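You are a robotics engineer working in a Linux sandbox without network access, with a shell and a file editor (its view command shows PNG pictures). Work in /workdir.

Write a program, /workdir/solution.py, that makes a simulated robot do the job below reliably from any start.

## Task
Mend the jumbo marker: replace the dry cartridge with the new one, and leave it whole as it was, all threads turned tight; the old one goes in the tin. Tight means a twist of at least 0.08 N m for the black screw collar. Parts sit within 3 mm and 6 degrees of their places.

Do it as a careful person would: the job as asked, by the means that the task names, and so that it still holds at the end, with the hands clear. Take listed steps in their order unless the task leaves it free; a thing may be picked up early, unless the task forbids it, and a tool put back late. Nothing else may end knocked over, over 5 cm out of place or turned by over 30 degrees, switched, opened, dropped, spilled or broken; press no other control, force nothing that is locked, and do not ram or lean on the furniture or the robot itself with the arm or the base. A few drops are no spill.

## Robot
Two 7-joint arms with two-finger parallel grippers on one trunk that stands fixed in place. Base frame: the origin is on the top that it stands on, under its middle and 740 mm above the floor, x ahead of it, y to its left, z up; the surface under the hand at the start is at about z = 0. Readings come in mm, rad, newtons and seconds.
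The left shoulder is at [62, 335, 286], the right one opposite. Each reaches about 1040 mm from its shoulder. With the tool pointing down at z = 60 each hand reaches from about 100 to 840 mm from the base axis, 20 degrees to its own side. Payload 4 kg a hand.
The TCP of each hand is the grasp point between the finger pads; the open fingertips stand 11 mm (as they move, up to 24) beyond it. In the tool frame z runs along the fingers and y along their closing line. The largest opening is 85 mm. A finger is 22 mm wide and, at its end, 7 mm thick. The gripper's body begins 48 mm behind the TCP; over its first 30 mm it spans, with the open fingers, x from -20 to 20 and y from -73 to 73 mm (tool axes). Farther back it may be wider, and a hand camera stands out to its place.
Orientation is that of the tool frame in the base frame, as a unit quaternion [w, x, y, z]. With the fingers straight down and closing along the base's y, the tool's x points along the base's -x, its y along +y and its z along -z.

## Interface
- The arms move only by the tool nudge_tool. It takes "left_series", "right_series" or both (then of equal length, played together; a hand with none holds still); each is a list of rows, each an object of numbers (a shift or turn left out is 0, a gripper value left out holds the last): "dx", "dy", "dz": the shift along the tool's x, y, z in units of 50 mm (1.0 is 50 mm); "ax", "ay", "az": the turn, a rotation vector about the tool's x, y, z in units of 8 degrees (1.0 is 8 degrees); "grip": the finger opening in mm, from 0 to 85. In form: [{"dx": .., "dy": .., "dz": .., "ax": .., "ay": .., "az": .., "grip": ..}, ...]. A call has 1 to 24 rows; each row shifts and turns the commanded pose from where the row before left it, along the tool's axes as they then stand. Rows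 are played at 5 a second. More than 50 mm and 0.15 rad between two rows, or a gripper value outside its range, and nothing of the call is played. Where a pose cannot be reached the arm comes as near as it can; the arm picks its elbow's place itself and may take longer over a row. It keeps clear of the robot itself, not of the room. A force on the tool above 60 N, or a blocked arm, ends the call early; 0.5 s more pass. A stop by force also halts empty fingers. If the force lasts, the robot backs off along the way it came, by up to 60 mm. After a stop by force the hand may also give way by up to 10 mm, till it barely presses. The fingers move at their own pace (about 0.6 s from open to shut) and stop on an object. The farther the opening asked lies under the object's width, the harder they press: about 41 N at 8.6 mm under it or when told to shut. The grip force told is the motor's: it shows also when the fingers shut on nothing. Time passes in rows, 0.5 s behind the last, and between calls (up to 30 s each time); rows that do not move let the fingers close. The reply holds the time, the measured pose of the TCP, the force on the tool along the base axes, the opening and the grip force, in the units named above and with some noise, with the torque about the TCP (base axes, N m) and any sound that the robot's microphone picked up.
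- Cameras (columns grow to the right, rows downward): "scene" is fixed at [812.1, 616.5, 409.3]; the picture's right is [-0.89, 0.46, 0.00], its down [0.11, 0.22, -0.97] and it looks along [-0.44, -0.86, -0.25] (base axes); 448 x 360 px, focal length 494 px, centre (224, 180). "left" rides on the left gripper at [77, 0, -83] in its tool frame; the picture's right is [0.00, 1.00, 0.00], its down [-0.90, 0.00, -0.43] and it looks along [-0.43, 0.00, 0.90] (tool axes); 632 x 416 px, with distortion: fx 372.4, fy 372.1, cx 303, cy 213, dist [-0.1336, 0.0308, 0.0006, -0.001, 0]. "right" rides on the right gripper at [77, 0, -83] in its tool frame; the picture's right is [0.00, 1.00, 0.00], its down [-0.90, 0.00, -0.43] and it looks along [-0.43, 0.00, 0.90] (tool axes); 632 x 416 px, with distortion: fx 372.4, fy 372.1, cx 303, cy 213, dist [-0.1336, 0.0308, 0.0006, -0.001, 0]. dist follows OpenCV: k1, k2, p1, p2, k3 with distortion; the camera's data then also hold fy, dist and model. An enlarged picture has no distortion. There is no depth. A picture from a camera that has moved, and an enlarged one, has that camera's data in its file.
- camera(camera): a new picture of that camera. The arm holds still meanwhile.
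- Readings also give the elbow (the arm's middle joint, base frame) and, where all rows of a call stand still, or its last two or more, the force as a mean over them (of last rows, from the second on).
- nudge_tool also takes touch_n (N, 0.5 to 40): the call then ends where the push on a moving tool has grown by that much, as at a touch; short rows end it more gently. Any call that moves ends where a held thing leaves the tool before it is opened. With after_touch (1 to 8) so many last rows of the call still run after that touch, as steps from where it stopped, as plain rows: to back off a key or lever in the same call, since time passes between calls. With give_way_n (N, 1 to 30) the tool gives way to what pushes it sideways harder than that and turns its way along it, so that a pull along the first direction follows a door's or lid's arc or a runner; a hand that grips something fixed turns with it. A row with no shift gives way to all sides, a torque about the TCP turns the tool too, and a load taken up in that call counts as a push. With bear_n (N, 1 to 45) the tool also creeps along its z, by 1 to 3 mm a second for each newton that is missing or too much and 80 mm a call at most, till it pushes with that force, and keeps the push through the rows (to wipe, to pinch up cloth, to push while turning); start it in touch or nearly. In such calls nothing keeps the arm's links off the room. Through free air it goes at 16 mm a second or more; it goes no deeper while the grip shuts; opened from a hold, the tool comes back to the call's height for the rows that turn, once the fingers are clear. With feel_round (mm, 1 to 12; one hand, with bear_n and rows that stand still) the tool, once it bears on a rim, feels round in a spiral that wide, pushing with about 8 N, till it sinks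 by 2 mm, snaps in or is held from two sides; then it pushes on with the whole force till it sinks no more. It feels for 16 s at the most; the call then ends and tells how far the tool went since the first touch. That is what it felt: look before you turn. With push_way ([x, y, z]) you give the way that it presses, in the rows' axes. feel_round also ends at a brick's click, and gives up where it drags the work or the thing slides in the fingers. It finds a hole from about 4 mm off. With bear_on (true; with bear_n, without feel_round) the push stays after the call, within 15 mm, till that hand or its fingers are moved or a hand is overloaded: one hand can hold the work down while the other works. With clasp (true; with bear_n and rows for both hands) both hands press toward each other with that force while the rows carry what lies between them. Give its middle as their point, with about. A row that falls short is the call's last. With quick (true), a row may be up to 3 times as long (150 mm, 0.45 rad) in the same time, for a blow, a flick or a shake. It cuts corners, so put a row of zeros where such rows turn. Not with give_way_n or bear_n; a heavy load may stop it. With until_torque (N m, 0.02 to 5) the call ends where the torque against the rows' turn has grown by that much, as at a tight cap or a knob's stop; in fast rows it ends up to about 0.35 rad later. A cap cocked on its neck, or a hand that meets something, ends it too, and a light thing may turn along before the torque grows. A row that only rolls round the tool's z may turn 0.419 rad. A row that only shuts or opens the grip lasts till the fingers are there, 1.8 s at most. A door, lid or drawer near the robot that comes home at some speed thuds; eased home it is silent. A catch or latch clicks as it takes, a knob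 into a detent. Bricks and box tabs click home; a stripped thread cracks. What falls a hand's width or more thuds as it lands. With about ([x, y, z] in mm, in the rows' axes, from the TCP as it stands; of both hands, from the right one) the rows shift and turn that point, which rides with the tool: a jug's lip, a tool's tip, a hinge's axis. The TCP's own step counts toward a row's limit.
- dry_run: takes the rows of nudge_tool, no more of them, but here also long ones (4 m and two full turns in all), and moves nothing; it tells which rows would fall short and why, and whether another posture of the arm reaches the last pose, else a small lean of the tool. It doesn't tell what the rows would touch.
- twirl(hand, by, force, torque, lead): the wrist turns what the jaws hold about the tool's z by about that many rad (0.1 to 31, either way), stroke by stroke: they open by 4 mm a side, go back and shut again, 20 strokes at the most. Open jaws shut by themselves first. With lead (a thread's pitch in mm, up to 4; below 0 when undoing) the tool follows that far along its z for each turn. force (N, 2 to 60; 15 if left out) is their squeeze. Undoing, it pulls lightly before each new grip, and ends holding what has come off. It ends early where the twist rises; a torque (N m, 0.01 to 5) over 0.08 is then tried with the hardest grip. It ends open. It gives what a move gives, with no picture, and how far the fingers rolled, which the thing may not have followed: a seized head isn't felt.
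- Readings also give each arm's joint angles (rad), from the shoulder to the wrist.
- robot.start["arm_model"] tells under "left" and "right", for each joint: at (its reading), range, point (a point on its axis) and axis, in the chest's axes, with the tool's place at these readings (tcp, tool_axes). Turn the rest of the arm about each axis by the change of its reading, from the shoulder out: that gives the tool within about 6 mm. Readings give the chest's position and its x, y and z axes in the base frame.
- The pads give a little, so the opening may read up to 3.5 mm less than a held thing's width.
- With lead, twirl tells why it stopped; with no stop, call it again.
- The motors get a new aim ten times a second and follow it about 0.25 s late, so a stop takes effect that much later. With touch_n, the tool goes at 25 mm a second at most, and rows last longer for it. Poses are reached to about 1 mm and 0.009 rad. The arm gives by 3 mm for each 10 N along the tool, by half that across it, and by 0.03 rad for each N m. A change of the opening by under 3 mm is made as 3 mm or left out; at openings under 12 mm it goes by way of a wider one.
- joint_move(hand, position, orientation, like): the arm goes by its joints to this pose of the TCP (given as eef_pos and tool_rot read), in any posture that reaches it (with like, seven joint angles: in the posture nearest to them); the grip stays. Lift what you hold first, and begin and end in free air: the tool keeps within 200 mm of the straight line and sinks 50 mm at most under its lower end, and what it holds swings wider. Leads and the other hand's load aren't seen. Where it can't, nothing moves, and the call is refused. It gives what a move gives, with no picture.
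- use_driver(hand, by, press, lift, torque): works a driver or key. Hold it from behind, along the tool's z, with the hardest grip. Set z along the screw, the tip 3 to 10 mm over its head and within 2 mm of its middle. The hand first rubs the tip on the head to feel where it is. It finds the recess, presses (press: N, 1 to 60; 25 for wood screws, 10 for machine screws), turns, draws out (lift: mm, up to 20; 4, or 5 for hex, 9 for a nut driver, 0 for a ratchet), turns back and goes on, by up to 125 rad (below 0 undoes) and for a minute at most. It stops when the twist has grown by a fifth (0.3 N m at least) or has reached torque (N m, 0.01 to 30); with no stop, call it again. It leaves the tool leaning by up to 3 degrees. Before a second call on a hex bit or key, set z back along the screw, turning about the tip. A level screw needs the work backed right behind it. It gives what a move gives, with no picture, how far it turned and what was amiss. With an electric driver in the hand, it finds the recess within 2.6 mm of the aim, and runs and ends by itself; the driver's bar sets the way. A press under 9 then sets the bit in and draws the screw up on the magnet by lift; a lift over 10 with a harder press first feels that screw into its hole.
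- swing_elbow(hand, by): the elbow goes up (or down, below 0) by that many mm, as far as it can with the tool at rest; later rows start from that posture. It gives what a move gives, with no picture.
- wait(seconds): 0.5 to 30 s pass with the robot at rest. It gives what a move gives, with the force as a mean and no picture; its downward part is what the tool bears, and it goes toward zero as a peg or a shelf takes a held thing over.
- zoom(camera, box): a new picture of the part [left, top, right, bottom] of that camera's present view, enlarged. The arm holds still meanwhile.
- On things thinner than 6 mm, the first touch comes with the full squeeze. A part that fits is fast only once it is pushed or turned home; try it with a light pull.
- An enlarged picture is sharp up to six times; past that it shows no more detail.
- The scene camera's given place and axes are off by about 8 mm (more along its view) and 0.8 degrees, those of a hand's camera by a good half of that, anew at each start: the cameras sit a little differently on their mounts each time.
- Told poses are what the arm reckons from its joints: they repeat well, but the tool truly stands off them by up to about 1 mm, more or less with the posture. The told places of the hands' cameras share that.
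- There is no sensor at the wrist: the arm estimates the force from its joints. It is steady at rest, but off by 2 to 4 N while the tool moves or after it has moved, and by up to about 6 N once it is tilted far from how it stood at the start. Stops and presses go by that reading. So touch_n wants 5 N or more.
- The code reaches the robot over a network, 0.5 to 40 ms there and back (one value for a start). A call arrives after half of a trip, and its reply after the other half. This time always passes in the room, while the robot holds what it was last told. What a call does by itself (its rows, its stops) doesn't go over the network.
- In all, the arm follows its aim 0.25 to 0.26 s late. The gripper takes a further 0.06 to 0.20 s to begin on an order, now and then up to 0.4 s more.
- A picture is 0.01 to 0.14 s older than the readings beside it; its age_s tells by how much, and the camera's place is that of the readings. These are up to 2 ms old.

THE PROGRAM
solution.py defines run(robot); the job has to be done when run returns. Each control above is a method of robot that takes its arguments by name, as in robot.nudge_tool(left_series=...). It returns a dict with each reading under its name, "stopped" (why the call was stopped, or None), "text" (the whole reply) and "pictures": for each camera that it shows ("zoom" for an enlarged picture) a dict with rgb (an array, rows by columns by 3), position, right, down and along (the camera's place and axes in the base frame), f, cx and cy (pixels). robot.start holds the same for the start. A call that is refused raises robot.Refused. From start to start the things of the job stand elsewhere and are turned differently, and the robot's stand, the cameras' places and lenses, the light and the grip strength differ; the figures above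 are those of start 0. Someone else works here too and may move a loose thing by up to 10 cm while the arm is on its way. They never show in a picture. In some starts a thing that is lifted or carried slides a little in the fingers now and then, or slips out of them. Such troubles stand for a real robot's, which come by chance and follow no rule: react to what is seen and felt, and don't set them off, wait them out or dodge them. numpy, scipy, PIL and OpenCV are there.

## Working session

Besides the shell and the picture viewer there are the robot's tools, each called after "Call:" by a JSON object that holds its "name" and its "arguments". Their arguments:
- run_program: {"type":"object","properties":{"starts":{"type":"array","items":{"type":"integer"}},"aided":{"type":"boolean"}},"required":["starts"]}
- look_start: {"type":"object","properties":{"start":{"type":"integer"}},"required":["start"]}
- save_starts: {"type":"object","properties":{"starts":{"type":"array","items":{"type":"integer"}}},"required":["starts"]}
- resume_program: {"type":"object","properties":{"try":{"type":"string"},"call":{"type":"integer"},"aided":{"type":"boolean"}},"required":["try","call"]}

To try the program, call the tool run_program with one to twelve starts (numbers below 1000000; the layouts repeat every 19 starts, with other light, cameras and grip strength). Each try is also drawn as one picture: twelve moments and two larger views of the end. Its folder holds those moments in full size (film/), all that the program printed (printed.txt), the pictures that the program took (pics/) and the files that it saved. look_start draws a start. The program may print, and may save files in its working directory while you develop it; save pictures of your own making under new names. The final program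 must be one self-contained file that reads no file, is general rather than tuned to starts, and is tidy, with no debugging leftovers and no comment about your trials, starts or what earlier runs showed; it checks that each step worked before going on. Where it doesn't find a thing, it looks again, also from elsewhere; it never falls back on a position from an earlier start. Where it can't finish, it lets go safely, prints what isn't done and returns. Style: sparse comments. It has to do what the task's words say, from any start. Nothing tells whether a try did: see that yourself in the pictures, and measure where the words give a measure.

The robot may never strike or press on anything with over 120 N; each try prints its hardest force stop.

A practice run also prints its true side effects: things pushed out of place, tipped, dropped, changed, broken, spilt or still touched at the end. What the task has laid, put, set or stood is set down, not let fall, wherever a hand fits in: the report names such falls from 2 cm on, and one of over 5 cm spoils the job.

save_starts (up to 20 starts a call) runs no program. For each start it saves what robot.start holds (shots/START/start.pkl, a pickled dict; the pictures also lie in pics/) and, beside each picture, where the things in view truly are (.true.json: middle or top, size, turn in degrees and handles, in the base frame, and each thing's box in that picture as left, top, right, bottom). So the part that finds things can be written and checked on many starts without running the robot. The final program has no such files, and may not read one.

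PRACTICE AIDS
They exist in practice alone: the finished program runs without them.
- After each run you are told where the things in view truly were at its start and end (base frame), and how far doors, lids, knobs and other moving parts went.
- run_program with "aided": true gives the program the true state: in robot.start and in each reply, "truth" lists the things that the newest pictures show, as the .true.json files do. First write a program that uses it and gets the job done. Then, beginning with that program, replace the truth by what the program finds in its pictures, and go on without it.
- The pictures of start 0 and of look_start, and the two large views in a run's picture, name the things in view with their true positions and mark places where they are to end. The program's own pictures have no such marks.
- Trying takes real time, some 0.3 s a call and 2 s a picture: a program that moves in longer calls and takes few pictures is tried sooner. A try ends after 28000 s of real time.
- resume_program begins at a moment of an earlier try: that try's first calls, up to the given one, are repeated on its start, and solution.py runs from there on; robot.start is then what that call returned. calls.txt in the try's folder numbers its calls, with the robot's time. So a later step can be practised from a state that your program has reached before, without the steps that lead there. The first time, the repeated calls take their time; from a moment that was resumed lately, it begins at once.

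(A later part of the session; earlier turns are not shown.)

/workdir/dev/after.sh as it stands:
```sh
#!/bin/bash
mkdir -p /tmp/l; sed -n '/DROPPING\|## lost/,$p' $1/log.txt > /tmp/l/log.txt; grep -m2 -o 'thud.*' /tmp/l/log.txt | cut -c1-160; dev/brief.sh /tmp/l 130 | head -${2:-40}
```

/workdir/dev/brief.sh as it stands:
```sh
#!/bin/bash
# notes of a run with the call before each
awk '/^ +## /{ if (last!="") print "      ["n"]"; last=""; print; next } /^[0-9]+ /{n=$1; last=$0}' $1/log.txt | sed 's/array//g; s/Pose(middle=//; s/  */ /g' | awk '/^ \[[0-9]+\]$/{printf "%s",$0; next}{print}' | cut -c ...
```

Call:
{"name": "run_program", "arguments": {"starts": [9,24,25,18,37,12,31], "aided": true}}

```text
start 9: the program ran to its end; ended at 692 s after 552 calls; force stops 0; side effects: none; picture: runs/033_start9/film.png
truly, at the start (base frame, mm): cartridge middle [424.0, 170.0, 69.0], turned 90.0 degrees; black screw collar middle [430.0, 0.0, 122.0], turned 90.0 degrees; jumbo marker cap middle [430.0, 0.0, 150.0], turned 90.0 degrees; tin top [460.0, -210.0, 13.0], turned 90.0 degrees; jumbo marker barrel middle [430.0, 0.0, 63.0], turned 90.0 degrees; jumbo marker leaflet middle [172.0, 25.0, 133.0], turned 92.0 degrees; tin middle [460.0, -210.0, 23.0], turned 90.0 degrees; refill work board middle [460.0, 0.0, 22.0], turned 90.0 degrees
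truly, at the end (base frame, mm): black screw collar middle [430.0, 0.0, 122.0], turned -151.0 degrees; jumbo marker cap middle [430.0, 0.0, 150.0], turned -54.0 degrees; dry cartridge middle [463.0, -209.0, 23.0], turned 22.0 degrees; tin top [460.0, -210.0, 13.0], turned 90.0 degrees; jumbo marker barrel middle [430.0, 0.0, 63.0], turned 88.0 degrees; tin middle [460.0, -210.0, 23.0], turned 90.0 degrees; refill work board middle [460.0, 0.0, 22.0], turned 90.0 degrees; jumbo marker leaflet middle [172.0, 25.0, 133.0], turned 92.0 degrees

start 24: the program ran to its end; ended at 686 s after 502 calls; force stops 0; side effects: none; picture: runs/033_start24/film.png
truly, at the start (base frame, mm): cartridge middle [424.0, 220.0, 69.0], turned 90.0 degrees; black screw collar middle [430.0, 50.0, 122.0], turned 90.0 degrees; jumbo marker cap middle [430.0, 50.0, 150.0], turned 90.0 degrees; tin top [460.0, -160.0, 13.0], turned 90.0 degrees; jumbo marker barrel middle [430.0, 50.0, 63.0], turned 90.0 degrees; tin middle [460.0, -160.0, 23.0], turned 90.0 degrees; jumbo marker leaflet middle [183.0, 52.0, 133.0], turned 92.0 degrees; refill work board middle [460.0, 50.0, 22.0], turned 90.0 degrees
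truly, at the end (base frame, mm): black screw collar middle [430.0, 49.0, 122.0], turned -157.0 degrees; jumbo marker cap middle [430.0, 49.0, 150.0], turned 179.0 degrees; dry cartridge middle [460.0, -158.0, 23.0], turned 22.0 degrees; tin top [460.0, -160.0, 13.0], turned 90.0 degrees; jumbo marker barrel middle [430.0, 49.0, 63.0], turned 85.0 degrees; tin middle [460.0, -160.0, 23.0], turned 90.0 degrees; refill work board middle [460.0, 50.0, 22.0], turned 90.0 degrees; jumbo marker leaflet middle [183.0, 52.0, 133.0], turned 92.0 degrees

start 25: the program ran to its end; ended at 686 s after 512 calls; force stops 0; side effects: none; picture: runs/033_start25/film.png
truly, at the start (base frame, mm): cartridge middle [424.0, 220.0, 69.0], turned 90.0 degrees; black screw collar middle [430.0, 50.0, 122.0], turned 90.0 degrees; jumbo marker cap middle [430.0, 50.0, 150.0], turned 90.0 degrees; tin top [460.0, -160.0, 13.0], turned 90.0 degrees; tin middle [460.0, -160.0, 23.0], turned 90.0 degrees; jumbo marker barrel middle [430.0, 50.0, 63.0], turned 90.0 degrees; refill work board middle [460.0, 50.0, 22.0], turned 90.0 degrees; jumbo marker leaflet middle [180.0, 9.0, 133.0], turned 87.0 degrees
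truly, at the end (base frame, mm): cartridge middle [431.0, 49.0, 74.0], turned 90.0 degrees; felt nib middle [431.0, 49.0, 138.0], turned 87.0 degrees; black screw collar middle [431.0, 50.0, 122.0], turned -153.0 degrees; jumbo marker cap middle [431.0, 50.0, 150.0], turned 90.0 degrees; dry cartridge middle [457.0, -159.0, 23.0], turned 22.0 degrees; tin top [460.0, -160.0, 13.0], turned 90.0 degrees; jumbo marker barrel middle [431.0, 50.0, 63.0], turned 87.0 degrees; tin middle [460.0, -160.0, 23.0], turned 90.0 degrees; refill work board middle [460.0, 50.0, 22.0], turned 90.0 degrees; jumbo marker leaflet middle [180.0, 9.0, 133.0], turned 87.0 degrees

start 18: the program ran to its end; ended at 624 s after 448 calls; force stops 0; side effects: none; picture: runs/033_start18/film.png
truly, at the start (base frame, mm): cartridge middle [424.0, 120.0, 69.0], turned 90.0 degrees; black screw collar middle [430.0, -50.0, 122.0], turned 90.0 degrees; jumbo marker cap middle [430.0, -50.0, 150.0], turned 90.0 degrees; tin top [460.0, -260.0, 13.0], turned 90.0 degrees; tin middle [460.0, -260.0, 23.0], turned 90.0 degrees; jumbo marker barrel middle [430.0, -50.0, 63.0], turned 90.0 degrees; jumbo marker leaflet middle [180.0, 2.0, 133.0], turned 92.0 degrees; refill work board middle [460.0, -50.0, 22.0], turned 90.0 degrees
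truly, at the end (base frame, mm): black screw collar middle [431.0, -50.0, 122.0], turned -150.0 degrees; jumbo marker cap middle [431.0, -50.0, 150.0], turned 90.0 degrees; dry cartridge middle [458.0, -258.0, 23.0], turned 18.0 degrees; tin top [460.0, -260.0, 13.0], turned 90.0 degrees; jumbo marker barrel middle [431.0, -50.0, 63.0], turned 90.0 degrees; tin middle [460.0, -260.0, 23.0], turned 90.0 degrees; refill work board middle [461.0, -50.0, 22.0], turned 90.0 degrees; jumbo marker leaflet middle [180.0, 2.0, 133.0], turned 92.0 degrees

start 37: the program ran to its end; ended at 830 s after 646 calls; force stops 0; side effects: none; picture: runs/033_start37/film.png
truly, at the start (base frame, mm): cartridge middle [424.0, 120.0, 69.0], turned 90.0 degrees; black screw collar middle [430.0, -50.0, 122.0], turned 90.0 degrees; jumbo marker cap middle [430.0, -50.0, 150.0], turned 90.0 degrees; tin top [460.0, -260.0, 13.0], turned 90.0 degrees; tin middle [460.0, -260.0, 23.0], turned 90.0 degrees; jumbo marker barrel middle [430.0, -50.0, 63.0], turned 90.0 degrees; jumbo marker leaflet middle [180.0, 2.0, 133.0], turned 92.0 degrees; refill work board middle [460.0, -50.0, 22.0], turned 90.0 degrees
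truly, at the end (base frame, mm): black screw collar middle [431.0, -50.0, 122.0], turned -90.0 degrees; jumbo marker cap middle [431.0, -50.0, 150.0], turned 90.0 degrees; dry cartridge middle [458.0, -254.0, 23.0], turned 22.0 degrees; tin top [461.0, -260.0, 13.0], turned 90.0 degrees; jumbo marker barrel middle [431.0, -50.0, 63.0], turned 90.0 degrees; tin middle [461.0, -260.0, 23.0], turned 90.0 degrees; refill work board middle [461.0, -50.0, 22.0], turned 90.0 degrees; jumbo marker leaflet middle [180.0, 2.0, 133.0], turned 92.0 degrees

start 12: the program ran to its end; ended at 1510 s after 1375 calls; force stops 0; side effects: none; picture: runs/033_start12/film.png
truly, at the start (base frame, mm): cartridge middle [424.0, 120.0, 69.0], turned 90.0 degrees; black screw collar middle [430.0, -50.0, 122.0], turned 90.0 degrees; jumbo marker cap middle [430.0, -50.0, 150.0], turned 90.0 degrees; tin top [460.0, -260.0, 13.0], turned 90.0 degrees; tin middle [460.0, -260.0, 23.0], turned 90.0 degrees; jumbo marker barrel middle [430.0, -50.0, 63.0], turned 90.0 degrees; jumbo marker leaflet middle [181.0, 7.0, 133.0], turned 93.0 degrees; refill work board middle [460.0, -50.0, 22.0], turned 90.0 degrees
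truly, at the end (base frame, mm): cartridge middle [431.0, -51.0, 74.0], turned 91.0 degrees; felt nib middle [380.0, 189.0, 15.0], turned -164.0 degrees; black screw collar middle [555.0, 89.0, 30.0], turned -151.0 degrees; jumbo marker cap middle [500.0, 29.0, 27.0], turned 90.0 degrees; dry cartridge middle [456.0, -258.0, 23.0], turned 22.0 degrees; tin top [460.0, -260.0, 13.0], turned 90.0 degrees; tin middle [460.0, -260.0, 23.0], turned 90.0 degrees; jumbo marker leaflet middle [181.0, 7.0, 133.0], turned 93.0 degrees; jumbo marker barrel middle [430.0, -50.0, 63.0], turned 90.0 degrees; refill work board middle [460.0, -50.0, 22.0], turned 90.0 degrees

start 31: the program ran to its end; ended at 707 s after 535 calls; force stops 0; side effects: none; picture: runs/033_start31/film.png
truly, at the start (base frame, mm): cartridge middle [424.0, 120.0, 69.0], turned 90.0 degrees; black screw collar middle [430.0, -50.0, 122.0], turned 90.0 degrees; jumbo marker cap middle [430.0, -50.0, 150.0], turned 90.0 degrees; tin top [460.0, -260.0, 13.0], turned 90.0 degrees; jumbo marker leaflet middle [181.0, 7.0, 133.0], turned 93.0 degrees; jumbo marker barrel middle [430.0, -50.0, 63.0], turned 90.0 degrees; tin middle [460.0, -260.0, 23.0], turned 90.0 degrees; refill work board middle [460.0, -50.0, 22.0], turned 90.0 degrees
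truly, at the end (base frame, mm): felt nib middle [431.0, -52.0, 138.0], turned 150.0 degrees; black screw collar middle [431.0, -51.0, 122.0], turned -150.0 degrees; jumbo marker cap middle [431.0, -51.0, 150.0], turned 90.0 degrees; dry cartridge middle [458.0, -258.0, 23.0], turned 22.0 degrees; tin top [460.0, -261.0, 13.0], turned 90.0 degrees; jumbo marker barrel middle [431.0, -51.0, 63.0], turned 90.0 degrees; tin middle [460.0, -261.0, 23.0], turned 90.0 degrees; refill work board middle [460.0, -51.0, 22.0], turned 90.0 degrees; jumbo marker leaflet middle [181.0, 7.0, 133.0], turned 93.0 degrees
```

```bash
cd /workdir; dev/after.sh runs/033_start12 75; grep -n 'Stopped' runs/033_start*/log.txt | cut -c1-200
```

```text
thud   {NIB(474,76,15,160,90)}
 ## DROPPING nib
 [118] ## lost nib [476. 119.4 210.5]
 [131] ## spotted nib 0.85908455 [474.5 75.9 15. ] 68
 [141] ## examined ([474.57, 76.87, 14.93]), axis=([ 0.34, 0.94, -0.01])) 0.9044585987261147
 [151] ## votes [0.93 0. 0.61 0. ] ([474.51, 77.32, 14.49]), axis=([ 0.34, 0.94, -0.01])) 0.7317880794701986
 [156] ## board [0.36 0.56 0.01] [0.78 0.78]
 [171] ## sight dry cartridge [ 1.21 0.22 -0.67] 0.7647058823529411
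 [180] ## reseat -0.5 -2.842170943040401e-14
 [186] ## sight dry cartridge [ 0.23 1.11 25.56] 0.9055555555555556
 [195] ## reseat -0.39999999999997726 0.20000000000000284
 [199] ## inspect dry cartridge [-0.06 0.58 -0.53] [-0.56 0.34] 0.6187845303867403
 [203] ## inspect dry cartridge [ 0.04 0.19 -0.03] [-0.53 0.32] 0.6277777777777778
 [211] ## tin 0.66027737 [ 462.28 -259.58 36. ] 92
 [213] ## tin 0.6367418 [ 460.78 -258.58 36. ] 92
 [222] ## tin 0.83121306 [ 461.78 -260.08 36. ] 92
 [224] ## in tin ([ 457.22, -259.27, 22.9 ]), axis=([-0.37, 0.93, 0.01])) 0.905982905982906
 [227] ## board [0.67 0.63 0.02] [0.78 0.79]
 [240] ## refind new cartridge [0.2 0.19 0.01] 0.84
 [252] ## inspect new cartridge [-0.25 0.75 0.01] [-0.39 -0.03] 0.7802197802197802
 [256] ## inspect new cartridge [ 0.7 0.48 -0.7 ] [-0.1 0.02] 0.8664383561643836
 [259] ## inspect new cartridge [-0.1 -0. 0.51] [-0.59 -0.76] 0.5384615384615384
 [264] ## inspect new cartridge [-0.31 -0.08 -0.26] [-0.06 -0.09] 0.8581314878892734
 [270] ## inspect new cartridge [-0.12 0.02 0.51] [-0.57 -0.86] 0.5659340659340659
 [275] ## inspect new cartridge [-0.04 0.2 -0.53] [ 0.27 -0.1 ] 0.8551724137931035
 [278] ## inspect new cartridge [-0.11 -0.01 0.34] [-0.22 -0.63] 0.5628415300546448
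 [283] ## inspect new cartridge [ 0.14 -0.36 -0.2 ] [0.24 0.01] 0.8591065292096219
 [286] ## inspect new cartridge [-0.17 0.13 0.4 ] [ 0.27 -0.35] 0.5409836065573771
 [291] ## inspect new cartridge [ 0.15 0.03 -0.65] [0.37 0.2 ] 0.8546712802768166
 [295] ## inspect new cartridge [-0.08 -0.03 0.45] [-0.02 -0.66] 0.5163043478260869
 [304] ## lost new cartridge [381.56 190.14 65.12]
 [317] ## spotted new cartridge 0.43638846 [413.56 184.64 19. ] 172
 [327] ## examined ([380.27, 189.78, 64.42]), axis=([0., 0., 1.])) 1.0
 [337] ## votes [0.96 0.6 1. 0. ] ([380.49, 189.65, 64.65]), axis=([ 0., -0., 1.])) 0.9525593008739076
 [341] ## board [0.7 0.53 0.05] [0.78 1. ]
 [352] ## refind new cartridge [ 0.44 -0.05 0.02] 0.8777777777777778
 [365] ## inspect new cartridge [-0.38 1.13 0.34] [-0.25 -0.49] 0.7759562841530054
 [369] ## inspect new cartridge [ 0.41 0.14 -0.54] [ 0.07 -0.4 ] 0.8611111111111112
 [373] ## inspect new cartridge [ 0.03 -0.07 1.03] [-0.74 -0.97] 0.5494505494505495
 [378] ## inspect new cartridge [-0.06 0.06 -1.17] [ 0.05 -0.3 ] 0.8576388888888888
 [384] ## inspect new cartridge [0. 0.08 1.43] [-0.66 -1.1 ] 0.5245901639344263
 [389] ## inspect new cartridge [-0.28 -0.33 -1.25] [ 0.32 -0.2 ] 0.8477508650519031
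 [393] ## inspect new cartridge [0.02 0.02 1.06] [-0.67 -1.01] 0.5409836065573771
 [398] ## inspect new cartridge [-0.16 0.18 -0.89] [ 0.34 -0.11] 0.8551724137931035
 [404] ## inspect new cartridge [ 0.1 -0.13 1.26] [-0.82 -0.86] 0.5706521739130435
 [409] ## inspect new cartridge [ 0.21 -0.08 -1.11] [ 0.55 -0.06] 0.8546712802768166
 [414] ## inspect new cartridge [-0.08 -0.18 0.14] [0.51 0.07] 0.772972972972973
 [423] ## lost new cartridge [381.82 189.96 64.97]
 [436] ## spotted new cartridge 0.43146116 [408.82 186.96 19. ] 172
 [446] ## examined ([380.19, 189.73, 64.85]), axis=([ 0., -0., 1.])) 1.0
 [457] ## votes [0.93 0.6 0.98 0. ] ([380.25, 189.76, 65.18]), axis=([-0., 0., 1.])) 0.9164588528678305
 [461] ## board [0.8 0.77 0.02] [0.78 1. ]
 [472] ## refind new cartridge [0.15 0.27 0. ] 0.9
 [487] ## inspect new cartridge [-0.23 0.61 0.27] [-0.01 0.27] 0.7486338797814208
 [493] ## inspect new cartridge [ 0.61 0.45 -0.62] [0.22 0.35] 0.8477508650519031
 [499] ## inspect new cartridge [-0.04 0.18 0.77] [-0.96 -0.54] 0.5604395604395604
 [505] ## inspect new cartridge [-0.33 -0.3 -0.96] [ 0.46 -0.11] 0.8581314878892734
 [511] ## inspect new cartridge [-0.02 0.16 1.12] [-0.84 -0.62] 0.5245901639344263
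 [517] ## inspect new cartridge [-0.41 -0.05 -0.79] [ 0.78 -0.07] 0.8551724137931035
 [522] ## inspect new cartridge [0.01 0.07 1.14] [-0.63 -0.65] 0.5519125683060109
 [528] ## inspect new cartridge [ 0.05 -0.37 -1.04] [ 0.88 -0.07] 0.863013698630137
 [534] ## inspect new cartridge [-0.01 0.05 1.05] [-0.21 -0.39] 0.532608695652174
 [541] ## inspect new cartridge [-0.03 0.02 -1.29] [1.14 0.24] 0.8561643835616438
 [547] ## inspect new cartridge [0.01 0.13 1.5 ] [-0.41 -0.6 ] 0.5597826086956522
 [556] ## lost new cartridge [382.14 188.57 66.32]
 [569] ## spotted new cartridge 0.42961675 [409.14 185.57 19. ] 172
 [573] ## spotted new cartridge 0.45241565 [354.14 188.07 19. ] 176
 [583] ## examined ([379.59, 187.67, 65.72]), axis=([ 0., -0., -1.])) 0.9487179487179487
 [594] ## votes [0.98 0. 0.93 0.6 ] ([380.06, 187.88, 64.99]), axis=([ 0., -0., 1.])) 0.847682119205298
 [598] ## board [-0.12 0.46 -0.02] [0.79 1. ]
 [611] ## refind new cartridge [ 0.54 -0.27 0.01] 0.9222222222222223
 [626] ## inspect new cartridge [-0.27 0.71 -0.55] [0.13 0.09] 0.7540983606557377
 [631] ## inspect new cartridge [0.26 0.06 0.37] [-0.07 -0.11] 0.8450704225352113
 [637] ## inspect new cartridge [0.03 0.08 0.72] [-1.45 -0.82] 0.5769230769230769
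 [645] ## inspect new cartridge [-0.23 0.04 -1.03] [ 0.03 -0.18] 0.8536585365853658
 [651] ## inspect new cartridge [-0. 0.1 1.73] [-1.61 -0.97] 0.580110497237569
runs/033_start12/log.txt:1537:      ## Stopped: the nib would not go where it should. Not done: fit the nib, fit the collar, fit the cap.
```

```bash
cd /workdir && sed -n '/^227 /,/^300 /p' runs/033_start12/log.txt | grep -v ' cam \| zoo \| dry ' | sed 's/J\[[^]]*\]//' | cut -c1-235; grep '## survey\|## right' runs/033_start12/log.txt | cut -c1-200
```

```text
      ## board [0.67 0.63 0.02] [0.78 0.79]
229 nud l t309 [490.3,150.7,269.5] az14.9 ln-0.0 F[-0.1,-2.5,1.4] Tz0.03 w45.6 g0 oz209.8  
230 nud r t310 [461.0,-259.4,300.1] az-88.1 ln0.2 F[-0.8,1.0,-0.9] Tz0.01 w85.0 g0 oz269.3  
231 joi r t314 [469.4,-194.7,299.9] az-75.0 ln-79.8 F[1.1,1.6,-0.3] Tz0.18 w85.0 g0 oz269.4  
232 nud r t316 [462.6,-174.0,129.5] az-75.0 ln-80.5 F[3.0,2.0,-1.1] Tz0.72 w50.3 g0 oz269.5  
233 nud r t316 [444.4,-106.3,92.3] az-75.0 ln-80.4 F[2.4,3.0,1.1] Tz0.51 w50.3 g0 oz269.3  
234 nud r t318 [430.6,-56.2,81.7] az-75.0 ln-80.3 F[2.4,1.9,-0.1] Tz0.48 w50.3 g0 oz269.4  
235 nud r t318 [431.6,-57.2,81.5] az-75.1 ln-80.2 F[2.7,2.0,-0.5] Tz0.47 w50.3 g0 oz269.4  
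236 nud r t319 [432.5,-57.5,81.7] az-75.1 ln-80.2 F[2.6,2.5,-0.2] Tz0.43 w50.3 g0 oz269.4  
237 nud r t320 [432.5,-57.5,81.7] az-75.0 ln-80.3 F[2.6,2.6,0.1] Tz0.41 w28.9 g36 oz269.4     {BAR(431,-50,63,90,0)}
239 nud l t322 [424.4,120.2,209.9] az14.9 ln0.2 F[-0.9,-0.1,0.9] Tz-0.22 w85.0 g0 oz81.7  
      ## refind new cartridge [0.2  0.19 0.01] 0.84
243 nud l t323 [424.9,120.3,210.1] az14.9 ln0.1 F[-0.3,-0.2,0.8] Tz-0.22 w35.9 g0 oz81.7  
244 nud l t324 [425.3,120.1,156.0] az14.9 ln-0.0 F[-2.5,-1.4,1.0] Tz-0.09 w35.9 g0 oz81.7  
245 nud l t326 [424.4,120.0,116.8] az14.9 ln-0.0 F[-0.9,-2.2,0.3] Tz0.16 w35.9 g0 oz81.7  touch=8
246 nud l t327 [424.6,119.9,117.3] az14.9 ln0.1 F[-0.9,-2.3,0.4] Tz0.16 w35.9 g0 oz81.7  
247 nud l t328 [424.6,119.8,117.2] az14.9 ln0.1 F[-0.9,-2.3,0.7] Tz0.16 w19.5 g36 oz81.7  
248 nud l t330 [425.0,120.4,142.2] az14.9 ln0.1 F[0.1,-1.7,1.2] Tz-0.06 w19.5 g36 oz81.7     {NEW(425,121,94,90,0)}
249 nud l t331 [424.8,120.6,245.3] az14.9 ln0.1 F[-1.5,-1.1,0.7] Tz-0.15 w19.5 g36 oz81.7     {NEW(425,121,197,90,0)}
251 nud l t333 [431.5,-49.5,245.1] az14.9 ln0.1 F[-2.1,-1.4,0.4] Tz0.12 w19.5 g36 oz81.7     {NEW(431,-49,197,90,0)}
      ## inspect new cartridge [-0.25  0.75  0.01] [-0.39 -0.03] 0.7802197802197802
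253 nud l t333 [431.8,-50.0,234.6] az14.9 ln-0.0 F[-3.2,-3.4,0.4] Tz0.06 w19.5 g36 oz81.7     {NEW(431,-49,186,90,0)}
254 nud l t335 [431.5,-50.0,222.2] az14.9 ln-0.0 F[-3.0,-2.2,0.0] Tz-0.09 w19.5 g36 oz81.7  touch=6.0   {NEW(431,-49,174,90,0)}
      ## inspect new cartridge [ 0.7   0.48 -0.7 ] [-0.1   0.02] 0.8664383561643836
257 nud l t336 [431.0,-50.8,223.4] az14.9 ln0.1 F[-2.5,-1.6,-0.3] Tz-0.07 w19.5 g36 oz81.7     {NEW(431,-50,175,90,0)}
258 nud l t341 [431.6,-51.4,162.8] az14.9 ln0.1 F[-4.0,0.5,19.9] Tz0.19 w19.5 g36 oz81.6  touch=32   {NEW(431,-51,115,90,0)}
      ## inspect new cartridge [-0.1  -0.    0.51] [-0.59 -0.76] 0.5384615384615384
260 nud l t346 [430.4,-50.4,225.7] az14.9 ln0.1 F[-1.2,-2.4,0.7] Tz-0.09 w19.5 g36 oz81.6     {NEW(430,-50,178,90,0) BAR(431,-49,63,90,0)}
261 nud l t347 [432.6,-51.4,227.8] az14.9 ln0.1 F[-1.1,-0.6,1.1] Tz-0.17 w19.5 g36 oz81.6     {NEW(432,-51,180,90,0)}
262 nud l t348 [432.3,-51.2,222.0] az14.9 ln-0.0 F[-1.5,-1.2,-0.3] Tz-0.14 w19.5 g36 oz81.6  touch=6.0   {NEW(432,-51,174,90,0) BAR(431,-50,63,90,0)}
      ## inspect new cartridge [-0.31 -0.08 -0.26] [-0.06 -0.09] 0.8581314878892734
265 nud l t349 [432.4,-51.2,222.7] az14.9 ln0.1 F[-1.5,-1.3,-0.3] Tz-0.13 w19.5 g36 oz81.6     {NEW(432,-51,175,90,0)}
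266 nud l t350 [433.0,-50.2,222.5] az14.9 ln0.1 F[-1.2,-1.6,-0.8] Tz-0.05 w19.5 g36 oz81.6     {NEW(433,-50,174,90,0)}
267 nud l t350 [433.0,-50.3,222.6] az14.9 ln0.1 F[-1.2,-1.6,-0.7] Tz-0.05 w19.5 g36 oz81.6  
268 nud l t351 [432.1,-51.2,222.3] az14.9 ln0.1 F[-1.3,-1.0,-0.7] Tz0.01 w19.5 g36 oz81.6     {NEW(432,-51,174,90,0)}
269 nud l t356 [432.3,-51.6,162.7] az14.9 ln0.0 F[-5.6,2.0,21.0] Tz0.05 w19.5 g36 oz81.5  touch=32   {NEW(432,-51,115,90,1)}
      ## inspect new cartridge [-0.12  0.02  0.51] [-0.57 -0.86] 0.5659340659340659
271 nud l t361 [431.7,-50.5,225.7] az14.9 ln0.1 F[-0.3,-1.1,0.4] Tz0.07 w19.5 g36 oz81.6     {NEW(431,-50,178,90,0)}
272 nud l t362 [430.7,-51.3,227.5] az14.9 ln0.1 F[-0.2,-1.0,1.0] Tz-0.29 w19.5 g36 oz81.6     {NEW(430,-51,179,90,0)}
273 nud l t363 [430.9,-50.9,222.4] az14.9 ln0.1 F[-1.7,-1.1,0.6] Tz-0.21 w19.5 g36 oz81.6  touch=6.0   {NEW(430,-50,174,90,0)}
      ## inspect new cartridge [-0.04  0.2  -0.53] [ 0.27 -0.1 ] 0.8551724137931035
276 nud l t364 [430.8,-50.9,222.8] az14.9 ln0.1 F[-1.5,-1.1,0.6] Tz-0.21 w19.5 g35 oz81.6     {NEW(430,-50,175,90,0)}
277 nud l t370 [432.0,-51.4,163.4] az14.9 ln0.1 F[-3.1,3.1,20.0] Tz0.19 w19.5 g36 oz81.4  touch=32   {NEW(432,-51,115,90,0)}
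      ## inspect new cartridge [-0.11 -0.01  0.34] [-0.22 -0.63] 0.5628415300546448
279 nud l t374 [431.1,-50.7,225.6] az14.9 ln0.1 F[-0.7,-2.3,-0.2] Tz0.05 w19.5 g36 oz81.4     {NEW(431,-50,178,90,0)}
280 nud l t376 [432.2,-51.1,227.6] az14.9 ln0.1 F[-0.7,-2.2,-0.2] Tz-0.13 w19.5 g36 oz81.4     {NEW(432,-51,180,90,0)}
281 nud l t376 [431.9,-50.5,222.0] az14.9 ln-0.0 F[0.1,-2.7,-0.2] Tz-0.07 w19.5 g36 oz81.4  touch=6.0   {NEW(431,-50,174,90,0)}
      ## inspect new cartridge [ 0.14 -0.36 -0.2 ] [0.24 0.01] 0.8591065292096219
284 nud l t377 [432.2,-49.6,222.1] az14.9 ln0.1 F[0.1,-2.1,-0.7] Tz-0.07 w19.5 g36 oz81.4     {NEW(432,-49,174,90,0)}
285 nud l t383 [432.2,-50.8,162.4] az14.8 ln-0.0 F[-4.8,0.4,21.1] Tz-0.1 w19.5 g36 oz81.4  touch=32   {NEW(432,-50,115,90,1)}
      ## inspect new cartridge [-0.17  0.13  0.4 ] [ 0.27 -0.35] 0.5409836065573771
287 nud l t387 [431.5,-49.3,225.2] az14.9 ln0.1 F[-0.6,-0.6,0.0] Tz-0.18 w19.5 g36 oz81.4     {NEW(431,-49,177,90,0)}
288 nud l t389 [432.5,-52.1,227.4] az14.9 ln0.1 F[0.0,-0.3,-1.1] Tz-0.09 w19.5 g36 oz81.4     {NEW(432,-52,179,90,0)}
289 nud l t390 [432.4,-52.2,222.2] az14.9 ln-0.0 F[0.0,-0.2,-0.4] Tz0.23 w19.5 g36 oz81.4  touch=6.0   {NEW(432,-52,174,90,0)}
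      ## inspect new cartridge [ 0.15  0.03 -0.65] [0.37 0.2 ] 0.8546712802768166
292 nud l t391 [433.2,-51.2,223.1] az14.9 ln0.1 F[-0.9,0.2,-0.1] Tz0.09 w19.5 g35 oz81.4     {NEW(432,-51,175,90,0)}
293 nud l t391 [431.8,-51.7,222.9] az14.9 ln-0.0 F[-0.9,-0.1,-0.1] Tz0.14 w19.5 g36 oz81.4     {NEW(431,-51,175,90,0)}
294 nud l t397 [432.0,-51.3,163.6] az14.9 ln0.1 F[-4.0,2.8,20.9] Tz0.0 w19.5 g36 oz81.6  touch=32   {NEW(432,-51,116,90,0)}
      ## inspect new cartridge [-0.08 -0.03  0.45] [-0.02 -0.66] 0.5163043478260869
296 nud l t401 [431.2,-51.5,225.4] az14.9 ln0.1 F[1.0,-2.2,0.1] Tz-0.01 w19.5 g36 oz81.4     {NEW(431,-51,177,90,1)}
298 nud l t403 [431.3,-51.0,244.4] az14.9 ln-0.0 F[-1.6,-1.5,-1.5] Tz-0.24 w19.5 g36 oz81.4     {NEW(431,-51,196,90,1)}
300 nud l t405 [381.0,189.6,244.3] az14.9 ln0.1 F[-0.3,-2.1,0.1] Tz-0.21 w19.5 g36 oz81.5     {NEW(380,190,196,90,0)}
      ## survey [  4.43  -0.93   0.29  -0.08   0.2    0.35 430.29 -49.88  -0.04   0.08   0.3   -0.08   0.25  -0.07   0.28] [0.92 1.   0.69 0.84 0.92]
      ## right [ 2.18 -3.39  2.03  0.3   0.32  0.15] [0.88 0.81 0.73 0.72]
```

```bash
cd /workdir && dev/brief.sh runs/033_start12 130 | tail -70 | grep -v 'inspect new'
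```

```text
 [728] ## spotted nib 0.86131525 [383.45 189.62 15. ] 104
 [739] ## examined ([382.64, 190.58, 14.29]), axis=([-0.26, 0.97, -0.01])) 0.9487179487179487
 [750] ## votes [0.96 0. 0.6 0. ] ([382.66, 190.69, 14.34]), axis=([-0.26, 0.96, -0.02])) 0.7491749174917491
 [754] ## refind nib [ 1.01 -0.61 0.01] 0.8421052631578947
 [760] ## refind nib [ 0.14 -0.05 0. ] 0.8947368421052632
 [782] ## lost nib [382.95 188.71 14.56]
 [790] ## spotted nib 0.8536008 [382.95 188.71 15. ] 104
 [801] ## examined ([381.82, 189.49, 13.28]), axis=([-0.27, 0.96, -0.01])) 0.8717948717948718
 [812] ## votes [0.96 0. 0.62 0. ] ([381.87, 189.66, 13.44]), axis=([-0.27, 0.96, -0.02])) 0.6976744186046512
 [816] ## refind nib [ 1.07 -0.66 0. ] 0.8421052631578947
 [821] ## refind nib [-0.2 -0.13 0.01] 0.8421052631578947
 [846] ## lost nib [381.5 189.38 13.65]
 [854] ## spotted nib 0.85962635 [381.5 189.38 15. ] 108
 [866] ## examined ([381.07, 189.87, 14.2 ]), axis=([-0.28, 0.96, -0.01])) 0.9615384615384616
 [876] ## votes [0.96 0. 0.59 0. ] ([381.2 , 190.09, 14.36]), axis=([-0.28, 0.96, -0.02])) 0.7450331125827815
 [879] ## refind nib [ 1.09 -0. 0. ] 0.9473684210526315
 [884] ## refind nib [-0.21 -0.33 0. ] 0.9210526315789473
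 [904] ## lost nib [379.94 187.88 14.17]
 [911] ## spotted nib 0.8508793 [381.44 187.88 15. ] 108
 [921] ## examined ([380.11, 188.78, 13.97]), axis=([-0.27, 0.96, -0.02])) 0.9741935483870968
 [931] ## votes [0.96 0. 0.63 0. ] ([380.14, 188.87, 14.07]), axis=([-0.28, 0.96, -0.03])) 0.7549668874172185
 [934] ## refind nib [ 1.15 -0.16 0. ] 0.9473684210526315
 [939] ## refind nib [-0.27 -0.27 0.01] 0.8157894736842105
 [959] ## lost nib [380.83 188.4 13.89]
 [966] ## spotted nib 0.85022765 [380.83 188.4 15. ] 104
 [976] ## examined ([380.51, 188.9 , 14.1 ]), axis=([-0.27, 0.96, -0.02])) 0.9743589743589743
 [986] ## votes [0.97 0. 0.63 0. ] ([380.63, 189.06, 14.27]), axis=([-0.27, 0.96, -0.01])) 0.7516556291390728
 [989] ## refind nib [ 0.95 -0.27 0.01] 0.7631578947368421
 [994] ## refind nib [-0.18 -0.1 0.01] 0.8157894736842105
 [1015] ## lost nib [380.02 188.56 14.08]
 [1022] ## spotted nib 0.85975206 [380.02 188.56 15. ] 104
 [1032] ## examined ([379.94, 189.06, 14.24]), axis=([-0.28, 0.96, -0.01])) 0.9038461538461539
 [1043] ## votes [0.95 0. 0.58 0. ] ([379.94, 189.12, 14.28]), axis=([-0.28, 0.96, -0.02])) 0.7284768211920529
 [1046] ## refind nib [ 1.01 -0.24 0. ] 0.8157894736842105
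 [1051] ## refind nib [-0.01 0.25 0. ] 0.9473684210526315
 [1070] ## lost nib [380.67 188.98 14.3 ]
 [1077] ## spotted nib 0.8604163 [380.67 188.98 15. ] 104
 [1088] ## examined ([380.35, 188.96, 13.97]), axis=([-0.28, 0.96, -0.01])) 0.9615384615384616
 [1098] ## votes [0.96 0. 0.62 0. ] ([380.41, 189.19, 14.09]), axis=([-0.28, 0.96, -0.02])) 0.7350993377483444
 [1102] ## refind nib [ 1.02 -0.06 0.01] 0.9473684210526315
 [1107] ## refind nib [-0.1 0.13 0. ] 0.9210526315789473
 [1126] ## lost nib [380.81 187.77 13.9 ]
 [1134] ## spotted nib 0.84835964 [382.31 187.77 15. ] 108
 [1146] ## examined ([381.16, 188.72, 14.16]), axis=([-0.28, 0.96, -0.01])) 0.9423076923076923
 [1157] ## votes [0.96 0. 0.6 0. ] ([381.15, 189.01, 14.24]), axis=([-0.28, 0.96, -0.02])) 0.7425742574257426
 [1160] ## refind nib [ 0.63 -0.4 0. ] 0.717948717948718
 [1165] ## refind nib [ 0.27 -0.25 0. ] 0.7105263157894737
 [1182] ## lost nib [379.04 189.95 14.26]
 [1189] ## spotted nib 0.8593173 [379.04 189.95 15. ] 108
 [1199] ## examined ([378.85, 190.36, 13.89]), axis=([-0.27, 0.96, -0.01])) 0.9102564102564102
 [1209] ## votes [0.95 0. 0.59 0. ] ([379.03, 190.46, 14.12]), axis=([-0.27, 0.96, -0.02])) 0.7185430463576159
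 [1212] ## refind nib [ 1.02 -0.63 0. ] 0.9736842105263158
 [1217] ## refind nib [-0.17 0.15 0. ] 0.7894736842105263
 [1234] ## lost nib [379.95 189.73 13.94]
 [1241] ## spotted nib 0.8579775 [379.95 189.73 15. ] 104
 [1251] ## examined ([379.77, 189.98, 14.36]), axis=([-0.28, 0.96, -0.01])) 0.9554140127388535
 [1261] ## votes [0.96 0. 0.61 0. ] ([379.78, 190.21, 14.42]), axis=([-0.28, 0.96, -0.02])) 0.7293729372937293
 [1264] ## refind nib [ 1.06 -0.17 0. ] 0.9210526315789473
 [1269] ## refind nib [-0.47 -0.11 0.01] 0.6578947368421053
 [1289] ## lost nib [379.96 189.49 14.04]
 [1297] ## spotted nib 0.84778297 [381.46 187.99 15. ] 108
 [1307] ## examined ([380.59, 188.75, 14.24]), axis=([-0.28, 0.96, -0.01])) 0.967948717948718
 [1317] ## votes [0.95 0. 0.62 0. ] ([380.53, 188.87, 14.21]), axis=([-0.27, 0.96, -0.02])) 0.7408637873754153
 [1320] ## refind nib [ 0.81 -0.04 0. ] 0.9210526315789473
 [1325] ## refind nib [ 0.09 -0.14 0. ] 0.7894736842105263
 [1342] ## lost nib [380.2 189.11 13.94]
 [1349] ## spotted nib 0.86203486 [380.2 189.11 15. ] 108
 [1360] ## examined ([379.7 , 189.59, 14.26]), axis=([-0.28, 0.96, -0.01])) 0.9426751592356688
 [1372] ## votes [0.95 0. 0.61 0. ] ([379.74, 189.8 , 14.4 ]), axis=([-0.28, 0.96, -0.02])) 0.7326732673267327
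 ## Stopped: the nib would not go where it should. Not done: fit the nib, fit the collar, fit the cap.
```

```bash
cd /workdir && sed -n '/^750 /,/^783 /p' runs/033_start12/log.txt | cut -c1-235; for d in runs/0[23]*_start*; do grep -h 'touch=32' $d/log.txt | head -1 | sed -E "s/^[0-9]+ nud l t[0-9]+ \[[^,]*,[^,]*,([^]]*)\].*F\[[^,]*,[^,]*,([^]]*)\].*/\2 \1 ${d##*start}/"; done | sort -n | tr '\n' ';'
```

```text
750 zoo l
      ## votes [0.96 0.   0.6  0.  ] Pose(middle=array([382.66, 190.69,  14.34]), axis=array([-0.26,  0.96, -0.02])) 0.7491749174917491
751 dry l
752 nud l t948 [385.3,190.8,210.4] az-74.7 ln0.3 F[-0.4,-1.1,0.4] Tz-0.24 w85.0 g0 oz330.0 J[0.4,0.2,-0.0,1.9,0.0,1.0,-2.2] 
753 nud l t950 [383.4,190.3,210.1] az-74.7 ln0.3 F[0.2,-1.4,0.0] Tz-0.2 w85.0 g0 oz330.1 J[0.4,0.2,-0.0,1.9,0.0,1.0,-2.2] 
754 cam l
      ## refind nib [ 1.01 -0.61  0.01] 0.8421052631578947
755 dry l
756 dry l
757 dry l
758 nud l t950 [385.7,189.4,210.2] az-74.7 ln0.3 F[-0.3,-1.2,-0.1] Tz-0.1 w85.0 g0 oz330.1 J[0.4,0.2,-0.0,1.9,0.0,1.0,-2.2] 
759 nud l t951 [384.8,189.9,209.9] az-74.7 ln0.3 F[0.0,-1.1,-0.7] Tz-0.1 w85.0 g0 oz330.1 J[0.4,0.2,-0.0,1.9,0.0,1.0,-2.2] 
760 cam l
      ## refind nib [ 0.14 -0.05  0.  ] 0.8947368421052632
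761 dry l
762 dry l
763 nud l t958 [385.7,189.2,209.5] az-255.5 ln0.0 F[0.9,-2.5,0.0] Tz-0.06 w27.7 g0 oz330.1 J[-0.1,0.3,-0.6,1.9,0.2,1.0,0.7] 
764 nud l t959 [385.7,188.8,51.9] az-255.5 ln0.0 F[-0.1,-2.2,1.0] Tz-0.12 w27.7 g0 oz330.2 J[0.1,0.6,-0.4,2.1,0.5,0.5,0.4] 
765 nud l t960 [385.5,189.0,52.2] az-255.5 ln0.0 F[0.3,-2.4,0.4] Tz-0.11 w27.7 g0 oz330.0 J[0.1,0.6,-0.4,2.1,0.5,0.5,0.4] 
766 nud l t961 [384.0,189.9,52.4] az-255.5 ln0.0 F[0.0,-2.6,1.0] Tz-0.08 w27.7 g0 oz330.0 J[0.1,0.6,-0.4,2.1,0.5,0.5,0.4] 
767 nud l t962 [384.3,189.8,33.4] az-255.5 ln0.0 F[0.4,-0.3,-0.2] Tz0.04 w27.7 g0 oz330.1 J[0.1,0.6,-0.4,2.2,0.5,0.4,0.4] touch=8
768 nud l t963 [386.3,189.1,33.7] az-255.5 ln0.0 F[0.7,-1.3,-0.8] Tz-0.1 w27.7 g0 oz330.0 J[0.1,0.6,-0.4,2.1,0.5,0.4,0.4] 
769 nud l t963 [385.0,189.5,34.5] az-255.5 ln0.0 F[1.2,-1.1,-0.4] Tz-0.12 w27.7 g0 oz330.1 J[0.1,0.6,-0.4,2.2,0.5,0.4,0.4] 
770 nud l t964 [384.2,189.9,34.7] az-255.5 ln0.0 F[0.6,-1.2,0.1] Tz-0.13 w27.7 g0 oz330.1 J[0.1,0.6,-0.4,2.2,0.5,0.4,0.4] 
771 nud l t966 [384.3,189.9,34.7] az-255.5 ln0.0 F[0.6,-1.2,0.2] Tz-0.13 w11.7 g18 oz330.1 J[0.1,0.6,-0.4,2.2,0.5,0.4,0.4]    {NIB(384,190,15,-165,90)}
772 nud l t967 [384.4,189.8,59.7] az-255.5 ln-0.0 F[-0.2,0.0,0.8] Tz-0.16 w11.7 g18 oz330.0 J[0.1,0.6,-0.4,2.1,0.5,0.5,0.5]    {NIB(384,190,40,-165,90)}
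773 dry l
774 dry l
775 nud l t968 [384.1,190.0,210.4] az-255.4 ln-0.1 F[0.3,-2.3,-0.5] Tz-0.07 w11.7 g18 oz330.0 J[-0.1,0.3,-0.7,1.9,0.2,1.0,0.7]    {NIB(384,190,191,-165,90)}
776 dry l   {NIB(384,190,190,-165,90)}
777 nud l t969 [383.0,188.1,209.8] az-254.5 ln1.1 F[-0.8,-2.0,-1.4] Tz0.04 w11.7 g18 oz330.1 J[-0.1,0.3,-0.6,1.9,0.2,1.0,0.6]    {NIB(382,189,190,-164,89)}
778 nud l t970 [381.2,189.3,209.8] az-254.5 ln1.0 F[-0.9,-2.0,-0.6] Tz0.05 w11.7 g18 oz330.0 J[-0.1,0.3,-0.6,1.9,0.2,1.0,0.6]    {NIB(381,190,190,-164,89)}
779 nud l t971 [382.3,188.6,67.0] az-254.5 ln1.1 F[-0.1,-1.1,0.0] Tz-0.02 w11.7 g17 oz330.1 J[0.1,0.6,-0.5,2.1,0.5,0.6,0.4]    {NIB(382,189,47,-164,89)}
780 nud l t975 [383.1,188.1,34.9] az-254.6 ln1.1 F[-0.1,-1.3,0.2] Tz0.01 w11.7 g18 oz330.1 J[0.1,0.6,-0.4,2.1,0.5,0.5,0.3] touch=6.0 >> stopped in row 13 (left hand): the force on the tool changed by as much as was asked; the commanded
781 nud l t976 [383.1,188.1,34.8] az-254.6 ln1.1 F[0.2,-1.2,-0.4] Tz0.01 w25.7 g0 oz330.1 J[0.1,0.6,-0.4,2.1,0.5,0.5,0.3]    {NIB(382,189,15,-165,90)}
782 nud l t977 [382.9,187.7,59.9] az-254.6 ln1.1 F[-0.8,-1.2,-0.1] Tz0.06 w25.7 g0 oz330.0 J[0.1,0.6,-0.4,2.1,0.5,0.5,0.4] 
      ## lost nib [382.95 188.71  14.56]
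783 nud l t978 [382.9,187.7,59.9] az-254.6 ln1.1 F[-0.9,-1.1,-0.2] Tz0.07 w28.9 g0 oz330.1 J[0.1,0.6,-0.4,2.1,0.5,0.5,0.4] 
7.4 154.2 9;7.7 152.7 9;7.8 154.4 9;8.5 151.7 9;9.2 156.6 3;10.0 157.8 3;10.1 155.4 3;10.8 155.6 4;10.8 168.3 4;10.9 156.4 37;11.3 155.6 55;11.7 154.8 10;12.0 169.6 5;12.1 167.5 10;12.2 155.2 1;12.2 155.5 1;12.3 155.8 1;12.5 156.9 55;13.4 155.7 22;15.1 155.6 5;15.1 155.9 8;15.5 160.1 25;16.6 159.4 2;16.8 157.2 17;17.0 159.4 2;17.6 159.6 2;17.9 159.7 7;18.1 157.9 17;18.2 158.7 36;19.1 160.4 6;19.4 164.4 18;19.5 159.9 6;19.7 162.9 24;19.9 162.8 12;20.6 157.9 31;
```

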